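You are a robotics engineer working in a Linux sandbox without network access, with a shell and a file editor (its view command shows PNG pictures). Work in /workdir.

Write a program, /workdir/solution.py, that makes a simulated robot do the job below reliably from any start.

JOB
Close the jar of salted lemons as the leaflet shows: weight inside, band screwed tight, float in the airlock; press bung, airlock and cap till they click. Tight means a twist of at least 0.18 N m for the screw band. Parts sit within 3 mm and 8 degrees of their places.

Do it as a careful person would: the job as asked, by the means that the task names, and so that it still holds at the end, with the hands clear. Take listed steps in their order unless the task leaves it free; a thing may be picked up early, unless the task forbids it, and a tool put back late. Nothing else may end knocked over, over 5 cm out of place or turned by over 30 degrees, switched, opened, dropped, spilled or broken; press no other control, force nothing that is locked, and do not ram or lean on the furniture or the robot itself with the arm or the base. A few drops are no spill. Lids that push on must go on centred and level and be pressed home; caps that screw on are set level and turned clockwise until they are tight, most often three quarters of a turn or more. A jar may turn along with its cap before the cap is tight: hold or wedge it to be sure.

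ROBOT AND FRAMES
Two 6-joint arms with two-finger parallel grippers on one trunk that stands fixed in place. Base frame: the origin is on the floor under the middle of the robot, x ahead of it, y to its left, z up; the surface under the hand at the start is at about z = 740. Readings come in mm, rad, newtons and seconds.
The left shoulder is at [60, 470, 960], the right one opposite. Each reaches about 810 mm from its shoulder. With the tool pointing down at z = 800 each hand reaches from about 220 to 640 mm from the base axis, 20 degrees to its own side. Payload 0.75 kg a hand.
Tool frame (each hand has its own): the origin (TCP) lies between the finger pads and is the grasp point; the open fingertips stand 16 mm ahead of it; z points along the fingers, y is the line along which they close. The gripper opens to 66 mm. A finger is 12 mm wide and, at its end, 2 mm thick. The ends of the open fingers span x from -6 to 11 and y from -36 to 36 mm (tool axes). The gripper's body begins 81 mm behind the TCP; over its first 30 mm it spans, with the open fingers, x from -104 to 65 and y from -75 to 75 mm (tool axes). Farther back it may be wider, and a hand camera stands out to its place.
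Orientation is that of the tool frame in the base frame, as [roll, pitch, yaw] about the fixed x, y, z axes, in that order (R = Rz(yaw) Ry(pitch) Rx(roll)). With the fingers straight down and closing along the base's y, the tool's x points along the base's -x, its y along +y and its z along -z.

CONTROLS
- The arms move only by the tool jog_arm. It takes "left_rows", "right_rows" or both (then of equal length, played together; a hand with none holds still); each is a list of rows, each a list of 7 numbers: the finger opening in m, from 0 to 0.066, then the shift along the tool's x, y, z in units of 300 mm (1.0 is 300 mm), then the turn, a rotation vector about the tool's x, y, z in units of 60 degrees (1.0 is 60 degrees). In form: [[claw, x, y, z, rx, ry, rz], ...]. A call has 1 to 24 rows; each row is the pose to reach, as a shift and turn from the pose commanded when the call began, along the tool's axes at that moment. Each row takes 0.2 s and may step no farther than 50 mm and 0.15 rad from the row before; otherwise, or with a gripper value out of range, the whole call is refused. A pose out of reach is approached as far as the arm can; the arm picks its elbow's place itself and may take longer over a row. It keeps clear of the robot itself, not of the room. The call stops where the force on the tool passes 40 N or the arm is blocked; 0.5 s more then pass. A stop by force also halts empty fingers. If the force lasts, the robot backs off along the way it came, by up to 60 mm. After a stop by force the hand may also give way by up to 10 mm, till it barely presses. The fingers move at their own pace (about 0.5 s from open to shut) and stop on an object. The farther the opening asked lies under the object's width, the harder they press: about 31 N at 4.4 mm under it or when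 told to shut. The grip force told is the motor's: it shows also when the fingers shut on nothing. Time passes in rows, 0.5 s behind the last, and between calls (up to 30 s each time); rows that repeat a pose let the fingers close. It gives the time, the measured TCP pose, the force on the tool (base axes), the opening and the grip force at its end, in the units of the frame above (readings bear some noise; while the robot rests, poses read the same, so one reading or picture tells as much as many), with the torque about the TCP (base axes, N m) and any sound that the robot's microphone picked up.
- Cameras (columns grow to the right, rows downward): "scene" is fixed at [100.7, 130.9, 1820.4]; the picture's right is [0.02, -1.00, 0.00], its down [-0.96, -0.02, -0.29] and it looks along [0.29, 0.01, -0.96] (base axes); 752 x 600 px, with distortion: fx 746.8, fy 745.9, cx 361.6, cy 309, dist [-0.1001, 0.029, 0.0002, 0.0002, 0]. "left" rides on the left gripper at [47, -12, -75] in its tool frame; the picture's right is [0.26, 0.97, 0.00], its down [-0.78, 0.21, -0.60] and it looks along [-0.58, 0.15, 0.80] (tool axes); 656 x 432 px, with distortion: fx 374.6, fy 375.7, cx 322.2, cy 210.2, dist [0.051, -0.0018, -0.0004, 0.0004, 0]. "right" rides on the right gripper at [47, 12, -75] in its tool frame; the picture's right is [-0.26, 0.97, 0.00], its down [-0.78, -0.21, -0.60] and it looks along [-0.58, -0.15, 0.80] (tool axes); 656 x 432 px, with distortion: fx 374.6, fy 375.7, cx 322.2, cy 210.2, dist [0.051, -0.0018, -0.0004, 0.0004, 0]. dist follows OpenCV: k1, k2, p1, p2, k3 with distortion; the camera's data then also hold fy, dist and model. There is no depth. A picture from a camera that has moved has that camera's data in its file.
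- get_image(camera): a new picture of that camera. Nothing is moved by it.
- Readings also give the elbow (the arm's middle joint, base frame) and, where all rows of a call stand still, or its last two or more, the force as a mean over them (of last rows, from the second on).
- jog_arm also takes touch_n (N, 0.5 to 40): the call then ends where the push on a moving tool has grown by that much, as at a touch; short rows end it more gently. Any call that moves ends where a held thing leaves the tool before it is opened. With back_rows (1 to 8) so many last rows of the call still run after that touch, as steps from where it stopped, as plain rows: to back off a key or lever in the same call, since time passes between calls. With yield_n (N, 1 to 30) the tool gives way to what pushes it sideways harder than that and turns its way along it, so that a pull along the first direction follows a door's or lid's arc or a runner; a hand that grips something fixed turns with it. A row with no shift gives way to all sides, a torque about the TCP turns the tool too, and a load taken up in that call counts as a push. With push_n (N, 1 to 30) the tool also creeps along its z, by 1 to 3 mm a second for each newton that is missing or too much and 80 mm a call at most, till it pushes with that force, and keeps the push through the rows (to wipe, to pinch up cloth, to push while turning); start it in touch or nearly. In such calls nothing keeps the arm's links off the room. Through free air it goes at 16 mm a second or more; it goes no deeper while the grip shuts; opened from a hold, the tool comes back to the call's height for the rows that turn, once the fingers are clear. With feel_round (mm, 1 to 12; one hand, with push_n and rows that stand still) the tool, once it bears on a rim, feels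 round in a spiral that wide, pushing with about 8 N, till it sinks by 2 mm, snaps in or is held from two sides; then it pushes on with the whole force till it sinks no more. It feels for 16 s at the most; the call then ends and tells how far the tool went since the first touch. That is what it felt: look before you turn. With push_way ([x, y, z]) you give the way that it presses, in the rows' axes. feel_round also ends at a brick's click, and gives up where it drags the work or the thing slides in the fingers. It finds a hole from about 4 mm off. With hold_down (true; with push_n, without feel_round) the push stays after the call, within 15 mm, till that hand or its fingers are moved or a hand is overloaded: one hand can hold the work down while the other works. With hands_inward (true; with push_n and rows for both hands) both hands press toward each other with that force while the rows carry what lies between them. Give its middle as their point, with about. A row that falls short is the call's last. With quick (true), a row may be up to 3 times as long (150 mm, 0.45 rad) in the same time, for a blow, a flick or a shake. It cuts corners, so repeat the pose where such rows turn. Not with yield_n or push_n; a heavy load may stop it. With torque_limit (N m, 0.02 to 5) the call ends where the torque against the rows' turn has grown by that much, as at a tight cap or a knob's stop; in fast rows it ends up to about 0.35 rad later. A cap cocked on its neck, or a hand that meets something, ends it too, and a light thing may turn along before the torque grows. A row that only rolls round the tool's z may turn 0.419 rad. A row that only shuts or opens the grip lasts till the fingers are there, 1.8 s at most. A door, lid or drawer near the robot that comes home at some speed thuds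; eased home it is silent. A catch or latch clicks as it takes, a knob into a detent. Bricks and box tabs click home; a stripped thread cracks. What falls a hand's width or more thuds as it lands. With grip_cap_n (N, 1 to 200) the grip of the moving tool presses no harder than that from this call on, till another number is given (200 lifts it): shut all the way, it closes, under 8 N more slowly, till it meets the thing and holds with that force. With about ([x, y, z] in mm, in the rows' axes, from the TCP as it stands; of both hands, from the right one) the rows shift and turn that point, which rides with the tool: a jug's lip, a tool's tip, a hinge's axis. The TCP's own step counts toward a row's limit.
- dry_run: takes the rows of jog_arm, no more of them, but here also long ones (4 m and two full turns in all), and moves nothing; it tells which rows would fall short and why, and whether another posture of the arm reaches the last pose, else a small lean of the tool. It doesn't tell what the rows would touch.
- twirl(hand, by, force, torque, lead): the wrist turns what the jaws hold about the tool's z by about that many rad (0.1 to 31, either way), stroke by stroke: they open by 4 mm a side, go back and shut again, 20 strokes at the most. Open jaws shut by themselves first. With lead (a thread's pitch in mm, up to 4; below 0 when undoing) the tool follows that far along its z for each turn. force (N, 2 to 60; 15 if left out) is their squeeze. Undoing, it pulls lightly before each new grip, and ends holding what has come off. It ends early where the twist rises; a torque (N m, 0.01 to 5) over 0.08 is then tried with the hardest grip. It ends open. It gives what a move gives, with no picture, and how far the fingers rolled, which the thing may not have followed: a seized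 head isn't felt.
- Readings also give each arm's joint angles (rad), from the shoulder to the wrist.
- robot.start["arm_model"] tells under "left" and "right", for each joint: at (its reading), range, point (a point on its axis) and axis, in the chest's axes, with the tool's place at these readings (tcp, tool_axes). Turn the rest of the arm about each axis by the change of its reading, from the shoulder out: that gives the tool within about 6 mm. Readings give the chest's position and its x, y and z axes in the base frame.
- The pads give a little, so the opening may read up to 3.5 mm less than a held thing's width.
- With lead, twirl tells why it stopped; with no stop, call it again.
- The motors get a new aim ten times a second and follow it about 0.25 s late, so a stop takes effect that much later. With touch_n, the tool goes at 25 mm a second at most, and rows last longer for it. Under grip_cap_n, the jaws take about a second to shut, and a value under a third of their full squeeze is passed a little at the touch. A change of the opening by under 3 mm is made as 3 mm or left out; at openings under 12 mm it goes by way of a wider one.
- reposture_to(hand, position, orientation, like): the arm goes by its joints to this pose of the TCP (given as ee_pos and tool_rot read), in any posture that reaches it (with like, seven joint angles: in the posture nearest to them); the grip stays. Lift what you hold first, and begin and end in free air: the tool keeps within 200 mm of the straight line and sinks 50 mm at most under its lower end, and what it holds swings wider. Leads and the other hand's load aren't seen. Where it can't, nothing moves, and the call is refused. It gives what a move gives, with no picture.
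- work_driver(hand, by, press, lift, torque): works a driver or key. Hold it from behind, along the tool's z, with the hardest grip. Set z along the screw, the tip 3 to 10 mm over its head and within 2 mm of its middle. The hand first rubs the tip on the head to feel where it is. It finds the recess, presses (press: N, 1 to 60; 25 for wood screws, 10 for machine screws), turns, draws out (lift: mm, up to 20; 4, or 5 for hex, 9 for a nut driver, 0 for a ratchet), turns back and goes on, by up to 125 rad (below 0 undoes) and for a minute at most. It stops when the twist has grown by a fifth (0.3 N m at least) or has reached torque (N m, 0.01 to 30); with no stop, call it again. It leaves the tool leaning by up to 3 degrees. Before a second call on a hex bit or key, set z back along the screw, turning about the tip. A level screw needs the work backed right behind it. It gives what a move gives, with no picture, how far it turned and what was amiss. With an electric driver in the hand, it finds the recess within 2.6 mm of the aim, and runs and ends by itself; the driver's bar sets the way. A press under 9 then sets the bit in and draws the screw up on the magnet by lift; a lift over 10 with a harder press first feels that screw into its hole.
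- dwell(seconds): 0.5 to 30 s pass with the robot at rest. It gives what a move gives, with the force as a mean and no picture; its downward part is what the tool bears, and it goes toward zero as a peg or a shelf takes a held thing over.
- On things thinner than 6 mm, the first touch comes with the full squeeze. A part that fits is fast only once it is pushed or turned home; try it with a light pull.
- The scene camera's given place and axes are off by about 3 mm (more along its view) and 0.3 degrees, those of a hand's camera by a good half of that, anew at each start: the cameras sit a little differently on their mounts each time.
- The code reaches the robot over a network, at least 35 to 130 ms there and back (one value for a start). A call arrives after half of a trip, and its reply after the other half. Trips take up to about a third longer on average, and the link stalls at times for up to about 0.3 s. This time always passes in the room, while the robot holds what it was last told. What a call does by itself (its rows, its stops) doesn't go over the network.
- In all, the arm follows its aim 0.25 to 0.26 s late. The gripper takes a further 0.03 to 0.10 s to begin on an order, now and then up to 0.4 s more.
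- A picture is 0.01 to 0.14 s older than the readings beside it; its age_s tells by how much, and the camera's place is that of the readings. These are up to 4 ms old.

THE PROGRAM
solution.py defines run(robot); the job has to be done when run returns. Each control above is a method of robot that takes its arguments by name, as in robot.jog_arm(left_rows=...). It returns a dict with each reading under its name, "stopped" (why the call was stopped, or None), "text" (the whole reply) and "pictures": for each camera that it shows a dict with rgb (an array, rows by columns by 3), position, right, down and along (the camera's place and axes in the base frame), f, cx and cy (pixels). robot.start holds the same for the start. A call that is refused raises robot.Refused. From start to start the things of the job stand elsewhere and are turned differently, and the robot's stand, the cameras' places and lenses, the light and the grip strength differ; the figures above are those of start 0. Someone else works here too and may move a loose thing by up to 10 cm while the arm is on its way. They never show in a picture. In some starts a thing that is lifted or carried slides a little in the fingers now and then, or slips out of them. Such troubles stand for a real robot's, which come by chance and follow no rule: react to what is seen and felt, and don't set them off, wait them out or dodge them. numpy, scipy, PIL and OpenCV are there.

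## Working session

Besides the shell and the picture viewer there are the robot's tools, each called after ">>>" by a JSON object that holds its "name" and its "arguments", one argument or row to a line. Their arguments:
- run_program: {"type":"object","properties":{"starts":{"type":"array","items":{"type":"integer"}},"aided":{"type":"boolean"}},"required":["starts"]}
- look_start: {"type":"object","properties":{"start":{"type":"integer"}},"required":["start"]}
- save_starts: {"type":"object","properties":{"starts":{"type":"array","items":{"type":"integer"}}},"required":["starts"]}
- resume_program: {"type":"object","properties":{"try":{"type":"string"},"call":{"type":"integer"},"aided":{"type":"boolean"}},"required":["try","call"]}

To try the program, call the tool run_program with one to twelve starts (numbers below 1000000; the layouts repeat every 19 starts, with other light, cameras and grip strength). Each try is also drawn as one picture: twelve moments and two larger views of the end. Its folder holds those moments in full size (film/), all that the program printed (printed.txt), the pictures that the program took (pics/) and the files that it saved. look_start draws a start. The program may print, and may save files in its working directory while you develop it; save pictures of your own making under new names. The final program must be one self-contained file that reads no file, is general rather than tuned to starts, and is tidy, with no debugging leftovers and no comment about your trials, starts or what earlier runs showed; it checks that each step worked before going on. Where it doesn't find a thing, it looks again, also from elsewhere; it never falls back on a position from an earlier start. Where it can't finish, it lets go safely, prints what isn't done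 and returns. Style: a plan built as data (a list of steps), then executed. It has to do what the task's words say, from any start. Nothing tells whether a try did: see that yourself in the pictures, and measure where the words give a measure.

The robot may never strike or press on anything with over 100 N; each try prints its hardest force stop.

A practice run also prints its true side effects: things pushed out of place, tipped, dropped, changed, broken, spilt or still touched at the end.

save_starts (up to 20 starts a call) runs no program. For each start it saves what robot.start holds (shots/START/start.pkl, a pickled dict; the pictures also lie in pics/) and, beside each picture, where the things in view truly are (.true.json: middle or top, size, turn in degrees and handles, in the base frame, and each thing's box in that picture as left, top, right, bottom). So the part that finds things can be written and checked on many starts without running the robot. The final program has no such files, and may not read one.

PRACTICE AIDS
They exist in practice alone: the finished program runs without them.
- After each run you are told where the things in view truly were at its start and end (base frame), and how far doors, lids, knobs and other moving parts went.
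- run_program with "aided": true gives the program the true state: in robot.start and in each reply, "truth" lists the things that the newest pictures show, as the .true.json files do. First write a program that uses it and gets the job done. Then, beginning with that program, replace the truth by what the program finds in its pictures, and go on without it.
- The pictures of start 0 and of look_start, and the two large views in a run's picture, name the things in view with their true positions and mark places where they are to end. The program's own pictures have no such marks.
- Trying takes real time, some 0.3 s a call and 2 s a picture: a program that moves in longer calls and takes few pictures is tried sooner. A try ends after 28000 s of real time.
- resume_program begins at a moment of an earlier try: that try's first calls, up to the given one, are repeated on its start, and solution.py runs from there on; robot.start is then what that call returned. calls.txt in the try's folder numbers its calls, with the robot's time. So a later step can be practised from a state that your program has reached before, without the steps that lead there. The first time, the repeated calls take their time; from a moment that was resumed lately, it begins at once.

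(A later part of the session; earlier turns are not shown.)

View /workdir/tmp/a.png

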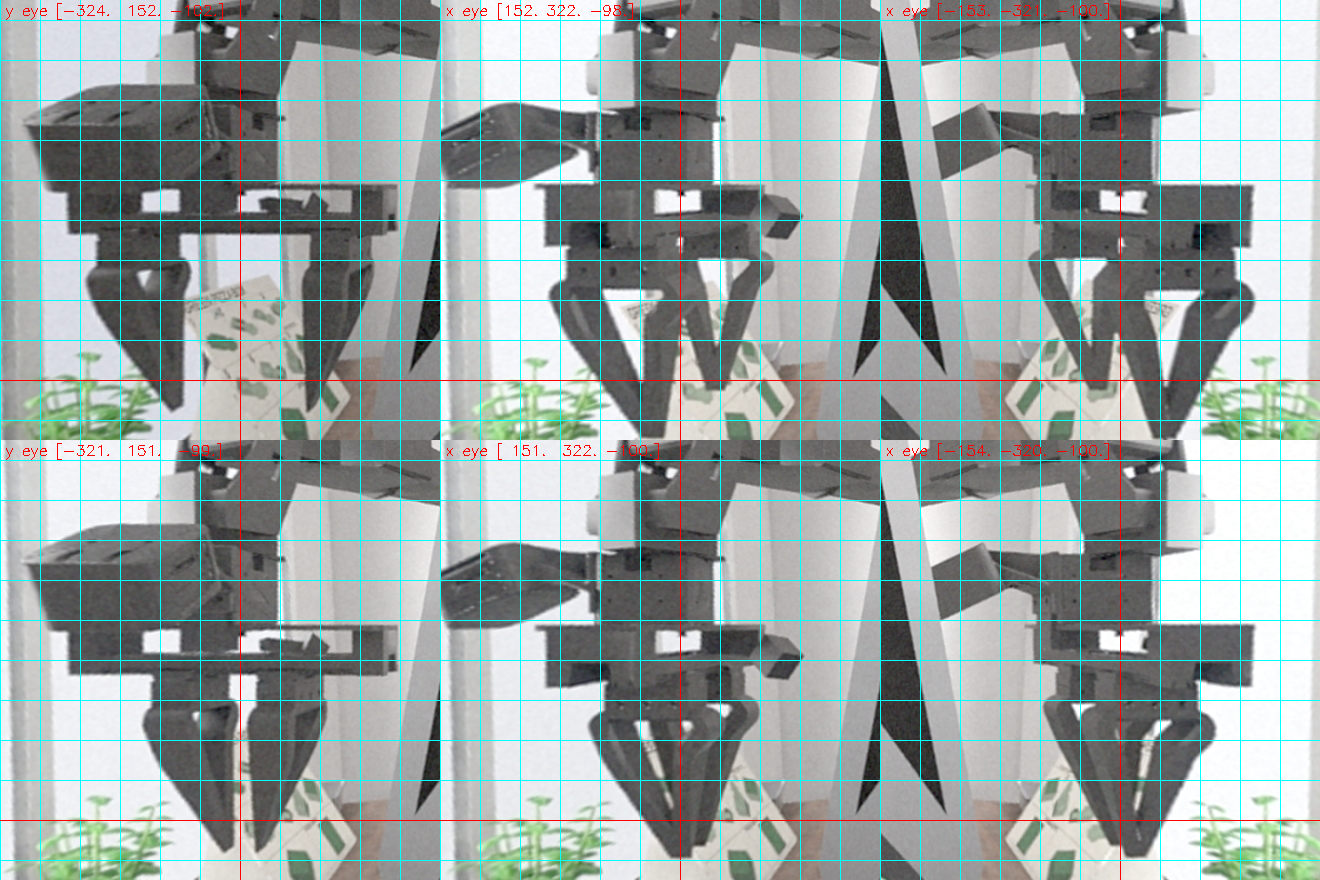

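```bash
cd /workdir; ls -la . dev runs; cat dev/kin.py; cat dev/an11.py
```

```text
.:
total 40
drwxr-xr-x  8 agent agent 4096 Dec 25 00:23 .
drwxr-xr-x 22 root  root  4096 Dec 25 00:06 ..
drwxr-xr-x  3 agent agent 4096 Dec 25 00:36 dev
drwxr-xr-x  2 agent agent 4096 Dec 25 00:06 pics
drwxr-xr-x  8 agent agent 4096 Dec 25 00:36 runs
drwxr-xr-x 21 agent agent 4096 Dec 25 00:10 shots
-rw-r--r--  1 agent agent  648 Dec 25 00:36 solution.py
drwxr-xr-x  3 agent agent 4096 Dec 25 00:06 start0
drwxr-xr-x  2 agent agent 4096 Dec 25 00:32 tmp

dev:
total 92
drwxr-xr-x 3 agent agent  4096 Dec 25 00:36 .
drwxr-xr-x 8 agent agent  4096 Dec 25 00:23 ..
drwxr-xr-x 2 agent agent  4096 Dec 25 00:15 __pycache__
-rw-r--r-- 1 agent agent   634 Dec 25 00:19 an1.py
-rw-r--r-- 1 agent agent  1177 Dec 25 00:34 an10.py
-rw-r--r-- 1 agent agent  1497 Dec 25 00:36 an11.py
-rw-r--r-- 1 agent agent  2151 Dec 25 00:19 an2.py
-rw-r--r-- 1 agent agent   845 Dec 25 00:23 an3.py
-rw-r--r-- 1 agent agent   995 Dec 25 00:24 an4.py
-rw-r--r-- 1 agent agent  1980 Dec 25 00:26 an5.py
-rw-r--r-- 1 agent agent   660 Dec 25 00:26 an6.py
-rw-r--r-- 1 agent agent   563 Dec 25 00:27 an7.py
-rw-r--r-- 1 agent agent   765 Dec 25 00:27 an8.py
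-rw-r--r-- 1 agent agent   668 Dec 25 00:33 an9.py
-rw-r--r-- 1 agent agent  8456 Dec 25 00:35 ba.py
-rw-r--r-- 1 agent agent  2710 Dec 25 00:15 kin.py
-rw-r--r-- 1 agent agent  1821 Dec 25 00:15 mv.py
-rw-r--r-- 1 agent agent   489 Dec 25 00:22 sheet.py
-rw-r--r-- 1 agent agent 10691 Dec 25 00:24 vis.py

runs:
total 32
drwxr-xr-x 8 agent agent 4096 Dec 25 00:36 .
drwxr-xr-x 8 agent agent 4096 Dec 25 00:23 ..
drwxr-xr-x 4 agent agent 4096 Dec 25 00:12 002_start0
drwxr-xr-x 4 agent agent 4096 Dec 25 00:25 003_start16
drwxr-xr-x 4 agent agent 4096 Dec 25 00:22 004_start16
drwxr-xr-x 4 agent agent 4096 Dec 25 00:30 005_start16
drwxr-xr-x 4 agent agent 4096 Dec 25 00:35 006_start16
drwxr-xr-x 4 agent agent 4096 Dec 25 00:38 007_start16
import numpy as np
from scipy.spatial.transform import Rotation as Ro

SIDE = {'left': 1.0, 'right': -1.0}
UPPER, BEND, FORE, HAND = float(np.hypot(60, 300)), float(np.arctan2(60, 300)), 300.0, 199.7
LO = np.array([-3.054, -1.815, 0.035, -3.054, -1.833, -3.054])
HI = np.array([3.054, 1.222, 3.107, 3.054, 2.199, 3.054])
def rv(v): return Ro.from_rotvec(v).as_matrix()
def vr(R): return Ro.from_matrix(R).as_rotvec()
def Rz(a): c, s = np.cos(a), np.sin(a); return np.array([[c, -s, 0], [s, c, 0], [0, 0, 1.]])
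def Ry(a): c, s = np.cos(a), np.sin(a); return np.array([[c, 0, s], [0, 1, 0], [-s, 0, c]])
def Rx(a): c, s = np.cos(a), np.sin(a); return np.array([[1, 0, 0], [0, c, -s], [0, s, c]])
def T_(R, p):
    T = np.eye(4); T[:3, :3] = R; T[:3, 3] = p; return T
def inv(T): return T_(T[:3, :3].T, -T[:3, :3].T @ T[:3, 3])
def shoulder(h): return np.array([60., 470. * SIDE[h], 960.])
def chain(h, q):
    m = -SIDE[h]
    R1 = Rz(m * q[0]); p0 = shoulder(h)
    p1 = p0 + R1 @ Ry(q[1] + BEND) @ [0, 0, UPPER]
    R3 = R1 @ Ry(q[1] + q[2])
    p2 = p1 + R3[:, 2] * FORE
    R4 = R3 @ Rz(m * q[3]); R5 = R4 @ Ry(q[4]); R6 = R5 @ Rz(m * q[5])
    p3 = p2 + R6[:, 2] * HAND
    axes = np.array([[0, 0, m], R1[:, 1], R1[:, 1], m * R3[:, 2], R4[:, 1], m * R5[:, 2]])
    pts = np.array([p0, p0, p1, p2, p2, p2])
    return T_(R6, p3), axes, pts
def fk(h, q): return chain(h, q)[0]
def jac(h, q):
    T, a, p = chain(h, q)
    return np.vstack([np.cross(a, T[:3, 3] - p).T, a.T])
def wrap(a): return (a + np.pi) % (2 * np.pi) - np.pi
def ik(h, T, near=None):
    m = -SIDE[h]
    w = T[:3, 3] - HAND * T[:3, 2] - shoulder(h)
    az = np.arctan2(w[1], w[0]); r = np.hypot(w[0], w[1]); d = np.hypot(r, w[2])
    c = (d * d - UPPER ** 2 - FORE ** 2) / (2 * UPPER * FORE)
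    if abs(c) > 1: return None
    e = np.arccos(c)
    a = np.arctan2(r, w[2]) - np.arctan2(FORE * np.sin(e), UPPER + FORE * np.cos(e))
    q1, q2 = a - BEND, e + BEND
    M = (Rz(az) @ Ry(q1 + q2)).T @ T[:3, :3]
    b = np.arccos(np.clip(M[2, 2], -1, 1)); a4 = np.arctan2(M[1, 2], M[0, 2]); a6 = np.arctan2(M[2, 1], -M[2, 0])
    s = [np.array([m * az, q1, q2, m * a4, b, m * a6]), np.array([m * az, q1, q2, wrap(m * a4 + np.pi), -b, wrap(m * a6 + np.pi)])]
    if near is None: return min(s, key=lambda q: abs(q[3]))
    s = [near + wrap(q - near) for q in s]
    return min(s, key=lambda q: np.abs(q - near).sum())
def read_pose(r, h): return T_(Ro.from_euler('xyz', r[h + '_tool_rot']).as_matrix(), r[h + '_ee_pos'])
def read_q(r, h): return np.delete(np.array(r[h + '_joint angles']), 2)
def tool_R(az, lean, roll=0.0):
    """fingers point down, leaning outward by lean toward azimuth az"""
    return Rz(az) @ Ry(np.pi - lean) @ Rz(roll)
import sys; sys.path.insert(0,'/workdir/dev')
from ba import *
E=[];Tq=[];G=[]
for e in pickle.load(open('runs/003_start16/log.pkl','rb')):
    if e['kind']!='line': continue
    h=e['h']; r=e['r']; q=ik(h,read_pose(r,h),read_q(r,h)); J=jac(h,q); J[:3]/=1000
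    E.append(ik(h,e['cmd'],q)-q); Tq.append(J.T@np.r_[r.get(h+'_mean force',r[h+'_ft_force']),r[h+'_torque']]); G.append(grav(h,q))
E,Tq,G=map(np.array,(E,Tq,G))
for j in range(6):
    A=np.c_[E[:,j],G[:,j] if j else 0*G[:,j],np.ones(len(E))]; c=np.linalg.lstsq(A,Tq[:,j],rcond=None)[0]; print(j,c,'res',(A@c-Tq[:,j]).std().round(3),'tau sd',Tq[:,j].std().round(3))
L=[e for e in pickle.load(open(sys.argv[1]+'/log.pkl','rb')) if e['kind']=='line']
im=np.full((900,1500,3),255,np.uint8)
for k in range(3):
    D=L[70*k:70*k+70]; h=D[0]['h']; q=np.array([ik(h,read_pose(e['r'],h),read_q(e['r'],h)) for e in D]); qc=np.array([ik(h,e['cmd'],x) for e,x in zip(D,q)]); print(grav(h,q[0]))
    for j in range(6):
        o=np.array([250*j+125,300*k+150]); x=(qc[:,j]-qc[19,j])*1000; y=(q[:,j]-qc[19,j])*1000; s=2.6 if j==1 else 4
        P=(o+np.c_[x,-y]*s).astype(np.int32); cv2.polylines(im,[P],False,(255,0,0)); [cv2.circle(im,tuple(map(int,p)),2,(0,0,0),-1) for p in P]
        cv2.line(im,tuple(map(int,o-[110,-110])),tuple(map(int,o+[110,-110])),(0,160,0)); e=(x-y); cv2.putText(im,'%.1f %.1f'%(np.median(e[[26,27,28,29,58,59,60,61]]),np.median(e[[46,47,48,49,68,69]])),tuple(map(int,o+[0,120])),0,.5,(0,0,0))
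cv2.imwrite('tmp/a.png',im)
```

```bash
cd /workdir; cat dev/mv.py; cat dev/vis.py; cat solution.py
```

```text
import numpy as np, pickle
from kin import *
class Bot:
    def __init__(s, robot):
        s.robot = robot; s.r = robot.start; s.log = []
        s.cmd = {h: read_pose(s.r, h) for h in SIDE}; s.grip = {h: 66. for h in SIDE}
    def note(s, kind, h, r, **k):
        s.log.append(dict(kind=kind, h=h, cmd=s.cmd[h].copy(), r={a: b for a, b in r.items() if a != 'text'}, **k))
    def jump(s, h, T):
        q = ik(h, T)
        s.r = s.robot.reposture_to(hand=h, position=[float(x) for x in T[:3, 3]], orientation=[float(x) for x in Ro.from_matrix(T[:3, :3]).as_euler('xyz')], like=[float(x) for x in np.insert(q, 2, 0)])
        s.cmd[h] = T.copy(); s.note('jump', h, s.r); return s.r
    def line(s, h, T, step=30., ang=0.12, hold=0, grip=None, **kw):
        if grip is not None: s.grip[h] = grip
        D = inv(s.cmd[h]) @ T; v = vr(D[:3, :3])
        n = int(max(1, np.ceil(np.linalg.norm(D[:3, 3]) / step), np.ceil(np.linalg.norm(v) / ang)))
        if n + hold > 24:
            f = 20 / n
            s.line(h, s.cmd[h] @ T_(rv(v * f), D[:3, 3] * f), step, ang, **kw)
            return s.line(h, T, step, ang, hold, **kw)
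        rows = [[s.grip[h] / 1000] + [float(x) for x in np.r_[D[:3, 3] / 300, v / (np.pi / 3)] * min(1, (i + 1) / n)] for i in range(n + hold)]
        s.r = s.robot.jog_arm(**{h + '_rows': rows}, **kw)
        s.cmd[h] = T.copy(); s.note('line', h, s.r, n=n, hold=hold)
        if s.r['stopped']: print('STOPPED', s.r['stopped'])
        return s.r
    def pic(s, cam, h=None, **k):
        r = s.robot.get_image(camera=cam)
        s.note('pic', h or (cam if cam != 'scene' else 'left'), r, cam=cam, last={a: b for a, b in s.r.items() if a not in ('text', 'pictures', 'truth')}, **k)
        return r['pictures'][cam]
    def save(s, name='log.pkl'): pickle.dump(s.log, open(name, 'wb'))
import numpy as np, cv2
from kin import *

class Shape:
    def __init__(s, outline, rings, sides, solid=True):
        s.outline = np.array(outline, float); s.rings = np.array(rings, float); s.sides = np.array(sides, float).reshape(-1, 4)
        s.radius, s.z0, s.z1 = s.outline[:, 0].max(), s.outline[:, 1].min(), s.outline[:, 1].max()
        g = np.zeros((int((s.z1 - s.z0) * 4) + 9, int(s.radius * 4) + 9), np.uint8)
        poly = s.outline.copy(); poly[poly[:, 0] == 0, 0] = -2
        cv2.fillPoly(g, [np.round((poly + [1, 1 - s.z0]) * 4 * 16).astype(np.int32)], 1, shift=4)
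        s.core = cv2.erode(g, np.ones((3, 3), np.uint8)).astype(bool); s.solid = solid
    def blocks(s, P, eye):
        d = eye - P; L = np.linalg.norm(d, axis=1, keepdims=True); d /= L
        c = np.array([0, 0, (s.z0 + s.z1) / 2]); rad = np.hypot(s.radius, (s.z1 - s.z0) / 2)
        mid = ((c - P) * d).sum(1, keepdims=True)
        t0, t1 = np.maximum(mid - rad, 0.8), np.minimum(mid + rad, L)
        t = t0 + np.maximum(t1 - t0, 0) * np.linspace(0, 1, 48) ** 1.5
        Q = P[:, None] + t[..., None] * d[:, None]
        i = np.clip(((Q[..., 2] - s.z0 + 1) * 4 + .5).astype(int), 0, s.core.shape[0] - 1)
        j = np.clip(((np.hypot(Q[..., 0], Q[..., 1]) + 1) * 4 + .5).astype(int), 0, s.core.shape[1] - 1)
        return s.core[i, j].any(1)
    def edges(s, eye, step):
        P, Tn, K = [], [], []
        for k, (r, z) in enumerate(s.rings[:, :2]):
            n = int(np.clip(2 * np.pi * r / step, 12, 120)); a = np.arange(n) * 2 * np.pi / n
            P.append(np.c_[r * np.cos(a), r * np.sin(a), 0 * a + z]); Tn.append(np.c_[-np.sin(a), np.cos(a), 0 * a]); K.append(np.full(n, k))
        rho, az = np.hypot(eye[0], eye[1]), np.arctan2(eye[1], eye[0])
        for k, (r0, z0, r1, z1) in enumerate(s.sides):
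            m = (r1 - r0) / (z1 - z0); c = (r0 + m * (eye[2] - z0)) / max(rho, 1e-6)
            if abs(c) >= 1: continue
            n = int(np.clip(abs(z1 - z0) * rho / np.linalg.norm(eye) / step, 1, 40)); t = (np.arange(n) + .5) / n
            for sg in (-1, 1):
                a = az + sg * np.arccos(c); r = r0 + t * (r1 - r0)
                P.append(np.c_[r * np.cos(a), r * np.sin(a), z0 + t * (z1 - z0)]); Tn.append(np.tile([m * np.cos(a), m * np.sin(a), 1], (n, 1))); K.append(np.full(n, 100 + k))
        P, Tn, K = np.vstack(P), np.vstack(Tn), np.concatenate(K)
        ok = ~s.blocks(P, eye) if s.solid else np.ones(len(P), bool)
        return P[ok], Tn[ok], K[ok]

class Pic:
    def __init__(s, p):
        U, _, V = np.linalg.svd(np.c_[p['right'], p['down'], p['along']])
        s.pose = T_(U @ V, p['position']); s.rgb = p['rgb']; s.h, s.w = s.rgb.shape[:2]
        s.f = np.array([p['f'], p.get('fy', p['f'])]); s.c = np.array([p['cx'], p['cy']]); s.k = np.array(p.get('dist', np.zeros(5)), float)
        s.img = cv2.GaussianBlur(np.log(s.rgb.astype(np.float32) + 25), (0, 0), 0.7)
    def px(s, Y):
        z = np.maximum(Y[..., 2], 1.); x = np.clip(Y[..., 0] / z, -1.5, 1.5); y = np.clip(Y[..., 1] / z, -1.5, 1.5); r2 = x * x + y * y; k = s.k
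        g = 1 + k[0] * r2 + k[1] * r2 * r2
        return np.stack([x * g + 2 * k[2] * x * y + k[3] * (r2 + 2 * x * x), y * g + k[2] * (r2 + 2 * y * y) + 2 * k[3] * x * y], -1) * s.f + s.c
    def ray(s, u):
        K = np.array([[s.f[0], 0, s.c[0]], [0, s.f[1], s.c[1]], [0, 0, 1]])
        x = cv2.undistortPoints(np.asarray(u, float).reshape(-1, 1, 2), K, s.k).reshape(-1, 2)
        return np.c_[x, np.ones(len(x))]
    def across(s, u, n, reach):
        o = np.arange(-reach - 1, reach + 1.01, 0.5, dtype=np.float32); t = np.c_[-n[:, 1], n[:, 0]]; acc = 0
        for a in (-1.5, 0, 1.5):
            m = ((u + a * t)[:, None] + o[:, None] * n[:, None]).astype(np.float32)
            acc = acc + cv2.remap(s.img, m[..., 0], m[..., 1], cv2.INTER_LINEAR, borderMode=cv2.BORDER_REPLICATE)
        return np.linalg.norm(acc[:, 4:] - acc[:, :-4], axis=2) / 3
def app(T, P): return P @ T[:3, :3].T + T[:3, 3]
def cyl(r, z0, z1): return [r, z0, r, z1]
SH = dict(
 weight=Shape([(0,0),(20,0),(20,6),(7,8),(7,23),(0,23)], [(20,0.5),(20,6),(6.6,23)], [cyl(20,0,6),cyl(7,9,22)]),
 lid=Shape([(7,0),(20,0),(20,5),(25.5,5),(25.5,8),(12,8),(12,20),(7,20)], [(25.5,5),(25.5,8),(12,20),(7,20),(12,8)], [cyl(12,8,20)]),
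 band=Shape([(26,0),(29.5,0),(29.5,17),(28.5,18),(19.5,18),(19.5,16),(26,16)], [(29.5,0),(29,17.5),(19.5,18)], [cyl(29.5,0,17)]),
 bung=Shape([(4,0),(6.5,0),(7,10),(11.3,10),(11.3,21),(4,21)], [(6.5,0),(11.3,10),(11.3,21),(4.2,21)], [cyl(11.3,10,21),[6.5,0,7,10]]),
 float=Shape([(0,0),(9,0),(9,33),(0,33)], [(9,0),(9,32.5)], [cyl(9,0,33)]),
 cap=Shape([(0,0),(19.5,0),(19.5,12),(18.5,13),(0,13)], [(19.5,0),(19,12.6)], [cyl(19.5,0,12)]),
 jar=Shape([(0,0),(47,0),(47,12),(44,12),(44,90),(25,115),(25,135),(22,135),(22,110),(0,110)], [(47,0),(47,12)], [cyl(47,0,12)]),
 cup=Shape([(0,0),(4,0),(4,20),(16,20),(16,62),(0,62)], [(16,20),(16,62),(16,46),(3.5,0)], [cyl(16,20,62),cyl(4,2,20)]),
)
NAMES = {'lemon jar':'jar','brown weight':'weight','white jar lid':'lid','orange float':'float','screw band':'band','red bung':'bung','airlock cup':'cup','green airlock cap':'cap'}
def truth_pose(t):
    c = np.array(t['centre']); 
    if t['tilt'] < 2: return T_(np.eye(3), [c[0], c[1], t['foot_top_z'][0]])
    return None
def outline_px(pic, shape, T, steppx=4.):
    """T: object pose in camera frame"""
    eye = inv(T)[:3, 3]
    P, Tn, K = shape.edges(eye, steppx * np.linalg.norm(eye - [0, 0, shape.z1 / 2]) / pic.f[0])
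    Y = app(T, P); u = pic.px(Y); t = pic.px(Y + 0.2 * Tn @ T[:3, :3].T) - u
    n = np.c_[t[:, 1], -t[:, 0]] / (np.linalg.norm(t, axis=1, keepdims=True) + 1e-9)
    ok = (u[:, 0] > 2) & (u[:, 1] > 2) & (u[:, 0] < pic.w - 3) & (u[:, 1] < pic.h - 3) & (Y[:, 2] > 20)
    return P[ok], u[ok], n[ok], K[ok]
def draw(pic, items, scale=1, img=None):
    im = cv2.resize(pic.rgb, None, fx=scale, fy=scale, interpolation=cv2.INTER_CUBIC) if img is None else img
    for shape, T in items:
        for u in outline_px(pic, shape, T, 5.)[1]: cv2.circle(im, tuple(np.round(((u + .5) * scale - .5) * 16).astype(int)), 14, (255, 0, 255), -1, cv2.LINE_AA, 4)
    return im
def solve(pic, model, sig, reach=(12, 5, 2.5, 2), rng=np.random.default_rng(0), mask=None, tries=1500, x0=None):
    """model(x) -> list of (shape, pose in camera); x has prior N(0,sig)"""
    sig = np.array(sig, float); x = np.zeros(len(sig)) if x0 is None else np.array(x0, float)
    for K in reach:
        its = model(x); S = [outline_px(pic, sh, T) for sh, T in its]
        u, n = np.vstack([a[1] for a in S]), np.vstack([a[2] for a in S])
        if len(u) < 8: return x, 0, None
        J = np.zeros((len(u), len(x)))
        for k in range(len(x)):
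            d = np.zeros(len(x)); d[k] = sig[k] * 1e-3
            J[:, k] = ((np.vstack([pic.px(app(T, a[0])) for a, (sh, T) in zip(S, model(x + d))]) - u) * n).sum(1) / d[k]
        g = pic.across(u, n, K); g = g / (g + 0.12)
        if mask is not None: g *= ~mask[u[:, 1].astype(int), u[:, 0].astype(int)][:, None]
        o = np.arange(g.shape[1]) * .5 - K; ii = np.arange(len(u)); dx = np.zeros(len(x))
        if K > 3:
            gs = cv2.GaussianBlur(g, (0, 0), sigmaX=K / 4, sigmaY=0.01); gs = gs - gs.mean(1, keepdims=True); gs[:, [0, -1]] = 0
            C = np.linalg.inv(J.T @ J / len(u) / (K / 2) ** 2 * 2 + np.diag(1 / sig ** 2)); Lc = np.linalg.cholesky(C)
            for sc in (1.2, .6, .3, .15):
                D = dx + rng.normal(size=(tries, len(x))) @ Lc.T * sc; D[0] = dx
                v = gs[ii, np.clip((D @ J.T + K) * 2 + .5, 0, len(o) - 1).astype(int)].sum(1) - 0.5 * (((x + D) / sig) ** 2).sum(1) * .3
                dx = D[np.argmax(v)]
        pk = (g[:, 1:-1] >= g[:, :-2]) & (g[:, 1:-1] > g[:, 2:]); den = g[:, :-2] - 2 * g[:, 1:-1] + g[:, 2:]
        pos = o[1:-1] + .25 * (g[:, :-2] - g[:, 2:]) / np.minimum(den, -1e-6)
        for w in (1.5, 1.0, 0.7, 0.7):
            wt = pk * g[:, 1:-1] ** 2 / (1 + ((pos - (J @ dx)[:, None]) / w) ** 2) ** 2
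            j = wt.argmax(1); W = wt[ii, j] * 2; e = np.where(W > 0, pos[ii, j], 0)
            H = J.T @ (J * W[:, None]) + np.diag(1 / sig ** 2)
            dx = np.linalg.solve(H, J.T @ (W * e) - x / sig ** 2)
        x = x + dx
    res = e - J @ dx
    return x, float(np.mean(g[ii, j + 1] * (np.abs(res) < 1) * (W > 0))), dict(H=H, res=res, W=W, S=S)
def field(pic):
    if not hasattr(pic, 'F'):
        gx, gy = cv2.Sobel(pic.img, -1, 1, 0) / 4, cv2.Sobel(pic.img, -1, 0, 1) / 4
        a, b, m = (gx * gx - gy * gy).sum(2), 2 * (gx * gy).sum(2), np.sqrt((gx * gx + gy * gy).sum(2))
        pic.F = np.dstack([a, b]) / (m * (m + 0.12) + 1e-6)[..., None]
    return pic.F
def shift_search(pic, u, n, reach, blur=1.5, mask=None):
    F = field(pic) if mask is None else field(pic) * ~mask[..., None]
    F = np.pad(cv2.GaussianBlur(F, (0, 0), blur), ((reach, reach), (reach, reach), (0, 0)))
    i = np.round(u).astype(int); lo, hi = i.min(0), i.max(0) + 1
    t = np.zeros((hi[1] - lo[1], hi[0] - lo[0], 2), np.float32)
    np.add.at(t, (i[:, 1] - lo[1], i[:, 0] - lo[0]), np.c_[n[:, 0] ** 2 - n[:, 1] ** 2, 2 * n[:, 0] * n[:, 1]])
    m = cv2.matchTemplate(F[lo[1]:hi[1] + 2 * reach, lo[0]:hi[0] + 2 * reach], t, cv2.TM_CCORR) / len(u)
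    j = np.unravel_index(m.argmax(), m.shape)
    return np.array([j[1] - reach, j[0] - reach], float), m[j]
def finger_mask(h):
    m = np.zeros((432, 656), np.uint8)
    L = np.array([[0, 92], [203, 86], [205, 132], [30, 432], [0, 432]]); R = np.array([[447, 150], [656, 270], [656, 432], [470, 432], [428, 185]])
    for p in (L, R):
        if h == 'right': p = p * [-1, 1] + [644, 0]; p[p[:, 0] == 644, 0] = 656
        cv2.fillPoly(m, [p.astype(np.int32)], 1)
    return m.astype(bool)
def cam_fit(pic, truth, mask, sig=(.06, .06, .06, 15, 15, 15)):
    objs = [(SH[NAMES[t['name']]], truth_pose(t)) for t in truth if t['name'] in NAMES and truth_pose(t) is not None]
    mid = np.array([0, 0, 250.]); Ci = inv(pic.pose)
    def G(x): R = rv(x[:3]); return T_(R, x[3:] + mid - R @ mid) @ Ci
    model = lambda x: [(s, G(x) @ T) for s, T in objs]
    best = (-1,)
    for roll in np.arange(-.09, .091, .03):
      for dz in (-10, 0, 10):
        x = np.array([0, 0, roll, 0, 0, dz]); S = [outline_px(pic, s, T) for s, T in model(x)]
        u, n = np.vstack([a[1] for a in S]), np.vstack([a[2] for a in S])
        if len(u) < 30: return None
        d, v = shift_search(pic, u, n, 60, 2.5, mask)
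        if v > best[0]: x[3:5] = d / pic.f * 280; best = (v, x)
    x, sc, info = solve(pic, model, sig, x0=best[1], mask=mask, reach=(10, 6, 4, 2.5, 2))
    if info is None: return None
    return inv(G(x)), sc, info, model(x), x
import sys; sys.path.insert(0, '/workdir/dev')
from mv import *
def run(robot):
    b = Bot(robot)
    park = {h: T_(tool_R(-SIDE[h]*0.1, 0.3), [380, 400*SIDE[h], 1020]) for h in SIDE}
    for h in SIDE: b.jump(h, park[h])
    for h, q0 in (('right', np.array([0.74,-0.08,2.08,0.11,1.08,-0.53])), ('left', np.array([0.9,0.75,0.8,-0.1,1.1,0.3])), ('right', np.array([0.9,0.4,1.4,0.2,1.0,0.3]))):
        b.jump(h, fk(h, q0)); s = 0
        for d in [1]*10 + [-1]*20 + [1]*20 + [-2]*12 + [3]*8:
            s += d
            b.line(h, fk(h, q0 + s * np.array([.0015, .003, -.002, .002, .002, .002])), hold=1)
        b.jump(h, park[h])
    b.save()
```

```bash
cd /workdir; cat dev/ba.py; sed -i "s/    E.append(ik(h,e\['cmd'\],q)-q);/    if ik(h,e['cmd'],q) is None: continue\n    E.append(ik(h,e['cmd'],q)-q);/" dev/an11.py; python3 dev/an11.py runs/007_start16
```

```text
import sys; sys.path.insert(0,'/workdir/dev')
from vis import *; from sheet import sheet
import pickle, os
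np.set_printoptions(precision=2,suppress=True,linewidth=200)
def grav(h,q):
    T,a,p=chain(h,q); g=np.array([0,0,-1.])
    ms=[(1,(p[1]+p[2])/2,0.8),(2,p[2]+(p[3]-p[2])*.45,1.0),(5,app(T,np.array([[-15,0,-120.]]))[0],1.0)]
    return np.array([sum(m*a[j]@np.cross(c-p[j],g) for k,c,m in ms if k>=j) for j in range(6)])*9.81e-3
NK=24
def kmodel(h,x,o):
    B=T_(np.eye(3),shoulder(h)); B=B@T_(rv(x[18:21]),x[21:24])@inv(B)
    return B@fk(h,o['q']+x[:6]+x[12:18]*o['g'])@o['M']@T_(rv(x[6:9]),x[9:12])
KS=np.r_[[.06]*6,[.003]*3,[1.5]*3,[1e-6,.003,.003,.02,.02,.02],[.003]*3,[1]*3]
def load(runs):
    O=[]
    for r in runs:
        for e in pickle.load(open(r+'/log.pkl','rb')):
            if e['kind']!='pic' or e['cam']=='scene' or e.get('name')=='fingers' or str(e.get('name'))[:2] in('j0','j1','j2','j3','j4','j5','ju'): continue
            h=e['cam']; pic=Pic(e['r']['pictures'][h]); T=read_pose(e['last'],h)
            O.append(dict(h=h,raw=e['r']['pictures'][h],M=inv(T)@pic.pose,C=pic.pose,q0=read_q(e['last'],h),truth=e['r']['truth'],name=e.get('name')))
    for h in set(o['h'] for o in O):
        Ms=np.array([o['M'] for o in O if o['h']==h]); M=np.median(Ms,0); U,_,V=np.linalg.svd(M[:3,:3]); M[:3,:3]=U@V
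        print(h,M,Ms.std(0)[:3,3])
        for o in O:
            if o['h']==h: o['M']=M; o['q']=ik(h,o['C']@inv(M),o['q0']); o['g']=grav(h,o['q'])
    return O
def build(par):
    p=par
    return dict(
 weight=Shape([(0,0),(p['w_r']-p['w_c'],0),(p['w_r'],p['w_c']),(p['w_r'],p['w_h']),(p['w_k'],p['w_h']+2),(p['w_k'],p['w_H']-.7),(p['w_k']-.7,p['w_H']),(0,p['w_H'])], [(p['w_r'],p['w_h']),(p['w_kt'],p['w_H'])], [cyl(p['w_r'],1,p['w_h']),cyl(p['w_k'],12,22)]),
 lid=Shape([(p['l_i'],0),(20,0),(20,p['l_a']),(p['l_r'],p['l_a']),(p['l_r'],p['l_b']),(p['l_k'],p['l_b']),(p['l_k'],p['l_H']),(p['l_i'],p['l_H'])], [(p['l_r'],p['l_a']),(p['l_r'],p['l_b']),(p['l_k'],p['l_H']),(p['l_i'],p['l_ih'])], [cyl(p['l_k'],p['l_b'],p['l_H'])]),
 band=Shape([(26,0),(p['b_r'],0),(p['b_r'],p['b_h']),(p['b_t'],p['b_H']),(p['b_i'],p['b_H']),(p['b_i'],17),(26,17)], [(p['b_r'],0),(p['b_r'],p['b_h']),(p['b_t'],p['b_H']),(p['b_i'],p['b_H'])], [cyl(p['b_r'],0,17)]),
 bung=Shape([(4,0),(p['u_0'],0),(p['u_1'],3),(p['u_1'],p['u_a']),(p['u_r'],p['u_a']),(p['u_r'],p['u_H']),(p['u_i'],p['u_H'])], [(p['u_0'],0),(p['u_r'],p['u_a']),(p['u_r'],p['u_H']),(p['u_i'],p['u_ih'])], [cyl(p['u_r'],p['u_a'],p['u_H']),cyl(p['u_1'],3,p['u_a'])]),
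 float=Shape([(0,0),(p['f_r'],0),(p['f_r'],p['f_h']),(8,33),(0,33)], [(p['f_r'],0),(p['f_r'],p['f_h'])], [cyl(p['f_r'],0,32)]),
 cap=Shape([(0,0),(p['c_r'],0),(p['c_r'],p['c_h']),(p['c_t'],p['c_H']),(0,p['c_H'])], [(p['c_r'],0),(p['c_r'],p['c_h']),(p['c_t'],p['c_H'])], [cyl(p['c_r'],0,12)]),
 jar=Shape([(0,0),(p['j_r'],0),(p['j_r'],p['j_h']),(44,p['j_h']),(44,90),(25,115),(25,135),(22,135),(22,110),(0,110)], [(p['j_r'],0),(p['j_r'],p['j_h']),(p['j_t'],p['j_H'])], [cyl(p['j_r'],0,p['j_h'])]))
PAR=dict(w_r=20,w_c=1,w_h=6,w_k=6.5,w_kt=6,w_H=23,l_i=7,l_ih=19,l_a=5,l_b=8,l_r=25.5,l_k=12,l_H=20,b_r=29.3,b_h=16.5,b_t=28,b_H=18,b_i=19.5,u_0=6,u_1=7,u_a=10,u_r=11.3,u_H=21,u_i=4,u_ih=20,f_r=9,f_h=32,c_r=19.5,c_h=12,c_t=18.5,c_H=13,j_r=47,j_h=11,j_t=45,j_H=12.5)
def ringvec(sh): return np.r_[sh.rings[:,:2].ravel(),sh.sides[:,0]]
def objs_of(o,S,dpos): 
    out=[]
    for t in o['truth']:
        n=NAMES.get(t['name'])
        if n in S and truth_pose(t) is not None:
            key=(n,)+tuple(np.round(np.array(t['centre'][:2])/1)); T=truth_pose(t); T[:2,3]+=dpos.setdefault(key,np.zeros(2)); out.append((n,key,T))
    return out
def measure(o,pic,S,D,dpos,K,w):
    ob=objs_of(o,S,dpos); rows=[]; m=finger_mask(o['h'])
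    for n,key,T in ob:
        Tc=inv(D)@T; P,u,nn,kk=outline_px(pic,S[n],Tc)
        ok=~m[u[:,1].astype(int),u[:,0].astype(int)]
        for n2,k2,T2 in ob:
            if k2!=key and ok.any(): ok&=~S[n2].blocks(app(inv(T2)@T,P),(inv(T2)@D)[:3,3])
        P,u,nn,kk=P[ok],u[ok],nn[ok],kk[ok]
        if len(u)<5: continue
        g=pic.across(u,nn,K); g=g/(g+.12); oo=np.arange(g.shape[1])*.5-K
        pk=(g[:,1:-1]>=g[:,:-2])&(g[:,1:-1]>g[:,2:]); den=g[:,:-2]-2*g[:,1:-1]+g[:,2:]
        pos=oo[1:-1]+.25*(g[:,:-2]-g[:,2:])/np.minimum(den,-1e-6); wt=pk*g[:,1:-1]**2/(1+(pos/w)**2)**2; j=wt.argmax(1); ii=np.arange(len(u)); W=wt[ii,j]*2; e=np.where(W>0,pos[ii,j],0)
        Y=app(Tc,P); G=np.stack([((pic.px(Y+.01*a)-u)*nn).sum(1)/.01 for a in np.eye(3)],1)
        rows.append((n,key,P,kk,Y,G,Tc,e,W))
    return rows
if __name__=='__main__':
  O=load(['runs/003_start16','runs/004_start16','runs/005_start16'])
  st=pickle.load(open('tmp/ba.pkl','rb')) if os.path.exists('tmp/ba.pkl') else None
  par=dict(PAR); kx={'left':np.r_[np.radians([.7,-.7,2,-3,-1,2.6]),np.zeros(18)],'right':np.r_[np.radians([2.3,1.8,-3.5,-4.7,3.3,-1.3]),np.zeros(18)]}; dpos={}
  if st: par.update(st['par']); kx=st['kx']; dpos=st['dpos']
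  S=build(par)
  for i,o in enumerate(O):
    if st and sys.argv[1]=='keep': o['D']=st['D'][i]; continue
    pic=Pic(o['raw']); pic.pose=kmodel(o['h'],kx[o['h']],o); m=finger_mask(o['h'])
    ob=[(S[n],inv(pic.pose)@T) for n,k,T in objs_of(o,S,dpos)]; L=[outline_px(pic,s,T) for s,T in ob]; u,n=np.vstack([a[1] for a in L]),np.vstack([a[2] for a in L])
    o['D']=pic.pose
    if len(u)<30: continue
    d,v=shift_search(pic,u,n,35 if not st else 12,2,m); z=np.median(np.concatenate([app(T,a[0])[:,2] for (s,T),a in zip(ob,L)])); mid=np.array([0,0,z])
    G=lambda x:T_(rv(x[:3]),x[3:]+mid-rv(x[:3])@mid)
    x,sc,info=solve(pic,lambda x:[(s,G(x)@T) for s,T in ob],[.01]*3+[4]*3,x0=np.r_[0,0,0,d/pic.f*z,0],mask=m,reach=(8,4,2.5))
    o['D']=pic.pose@inv(G(x))
  keys=list(par); pics=[None]*len(O)
  for it,(sr,sp,K,w) in enumerate(eval(sys.argv[2])):
    S=build(par); dS={}
    for a,k in enumerate(keys):
        p2=dict(par); p2[k]+=.01; S2=build(p2)
        for n in S: dS.setdefault(n,[]).append((ringvec(S2[n])-ringvec(S[n]))/.01)
    for o in O: objs_of(o,S,dpos)
    pk=list(dpos); NG=2*NK+len(keys)+2*len(pk); H=np.zeros((NG,NG)); b=np.zeros(NG); keep=[]
    for o in O:
        pic=Pic(o['raw']); rows=measure(o,pic,S,o['D'],dpos,K,w); A=[];E=[];Wt=[]
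        for n,key,P,kk,Y,G,Tc,e,W in rows:
            J=np.zeros((len(P),6+NG)); J[:,:3]=np.cross(G,Y); J[:,3:6]=-G; Go=G@Tc[:3,:3]; c=6+2*NK+len(keys)+2*pk.index(key); J[:,c:c+2]=Go[:,:2]
            rad=(Go[:,:2]*P[:,:2]).sum(1)/np.hypot(P[:,0],P[:,1]); Dm=np.array(dS[n]).T; nr=len(S[n].rings)
            J[:,6+2*NK:6+2*NK+len(keys)]=rad[:,None]*Dm[np.where(kk<100,2*kk,2*nr+kk-100)]+(Go[:,2]*(kk<100))[:,None]*Dm[np.where(kk<100,2*kk+1,0)]
            A.append(J);E.append(e);Wt.append(W*.5)
        h=o['h']; x=kx[h]; Km=kmodel(h,x,o); f=lambda Km:(lambda Z:np.r_[vr(Z[:3,:3]),Z[:3,3]])(inv(Km)@o['D']); r0=f(Km); o['r0']=r0
        J=np.zeros((6,6+NG)); J[:,:6]=np.eye(6); c=6+NK*(h=='right')
        for a in range(NK): d=np.zeros(NK); d[a]=1e-5; J[:,c+a]=(f(kmodel(h,x+d,o))-r0)/1e-5
        sg=np.array([sr]*3+[sp]*3); o['q_']=np.mean(np.concatenate(Wt)) if Wt else 0
        A.append(J);E.append(-r0);Wt.append(1/sg**2/(1+np.sum((r0/sg)**2)/20)); A=np.vstack(A);E=np.concatenate(E);Wt=np.concatenate(Wt)
        Hh=A.T@(A*Wt[:,None]); bb=A.T@(Wt*E); Pi=np.linalg.inv(Hh[:6,:6]); H+=Hh[6:,6:]-Hh[6:,:6]@Pi@Hh[:6,6:]; b+=bb[6:]-Hh[6:,:6]@Pi@bb[:6]; keep.append((Pi,Hh[:6,6:],bb[:6]))
    cur=np.r_[kx['left'],kx['right'],[par[k]-PAR[k] for k in keys],np.concatenate([dpos[k] for k in pk])]; sg=np.r_[KS,KS,[.7]*len(keys),[.15]*(2*len(pk))]
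    dx=np.linalg.solve(H+np.diag(1/sg**2),b-cur/sg**2); kx['left']=kx['left']+dx[:NK]; kx['right']=kx['right']+dx[NK:2*NK]
    for a,k in enumerate(keys): par[k]+=dx[2*NK+a]
    for a,k in enumerate(pk): dpos[k]=dpos[k]+dx[2*NK+len(keys)+2*a:][:2]
    for o,(Pi,Hc,bb) in zip(O,keep): d=Pi@(bb-Hc@dx); o['D']=o['D']@T_(rv(d[:3]),d[3:])
    R=np.array([o['r0'] for o in O]); print(it,'q %.3f'%np.mean([o['q_'] for o in O]),'mad',np.degrees(np.median(abs(R[:,:3]),0))*1.48,np.median(abs(R[:,3:]),0)*1.48,flush=True)
  print({k:round(float(v),2) for k,v in par.items()}); print(np.array(list(dpos.values())).T)
  for h in SIDE: x=kx[h]; print(h,'offs',np.degrees(x[:6]),'cam',np.degrees(x[6:9]),x[9:12],'flex mrad/Nm',x[12:18]*1000,'base',np.degrees(x[18:21]),x[21:])
  pickle.dump(dict(par=par,kx=kx,dpos=dpos,D=[o['D'] for o in O]),open('tmp/ba.pkl','wb'))
0 [-26.51   0.     0.01] res 0.293 tau sd 0.309
1 [15.96 -0.06  1.05] res 1.138 tau sd 1.169
2 [-156.19    1.79   -9.18] res 3.176 tau sd 3.678
3 [-7.58  0.21  0.02] res 0.143 tau sd 0.152
4 [14.06  2.01 -0.77] res 2.38 tau sd 2.395
5 [3.49 0.22 0.01] res 0.057 tau sd 0.061
[ 0.    4.93  4.04 -0.13  0.17  0.01]
[ 0.   10.66  4.75  0.1   0.48  0.01]
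[ 0.    8.61  4.51 -0.07  0.37  0.04]
```

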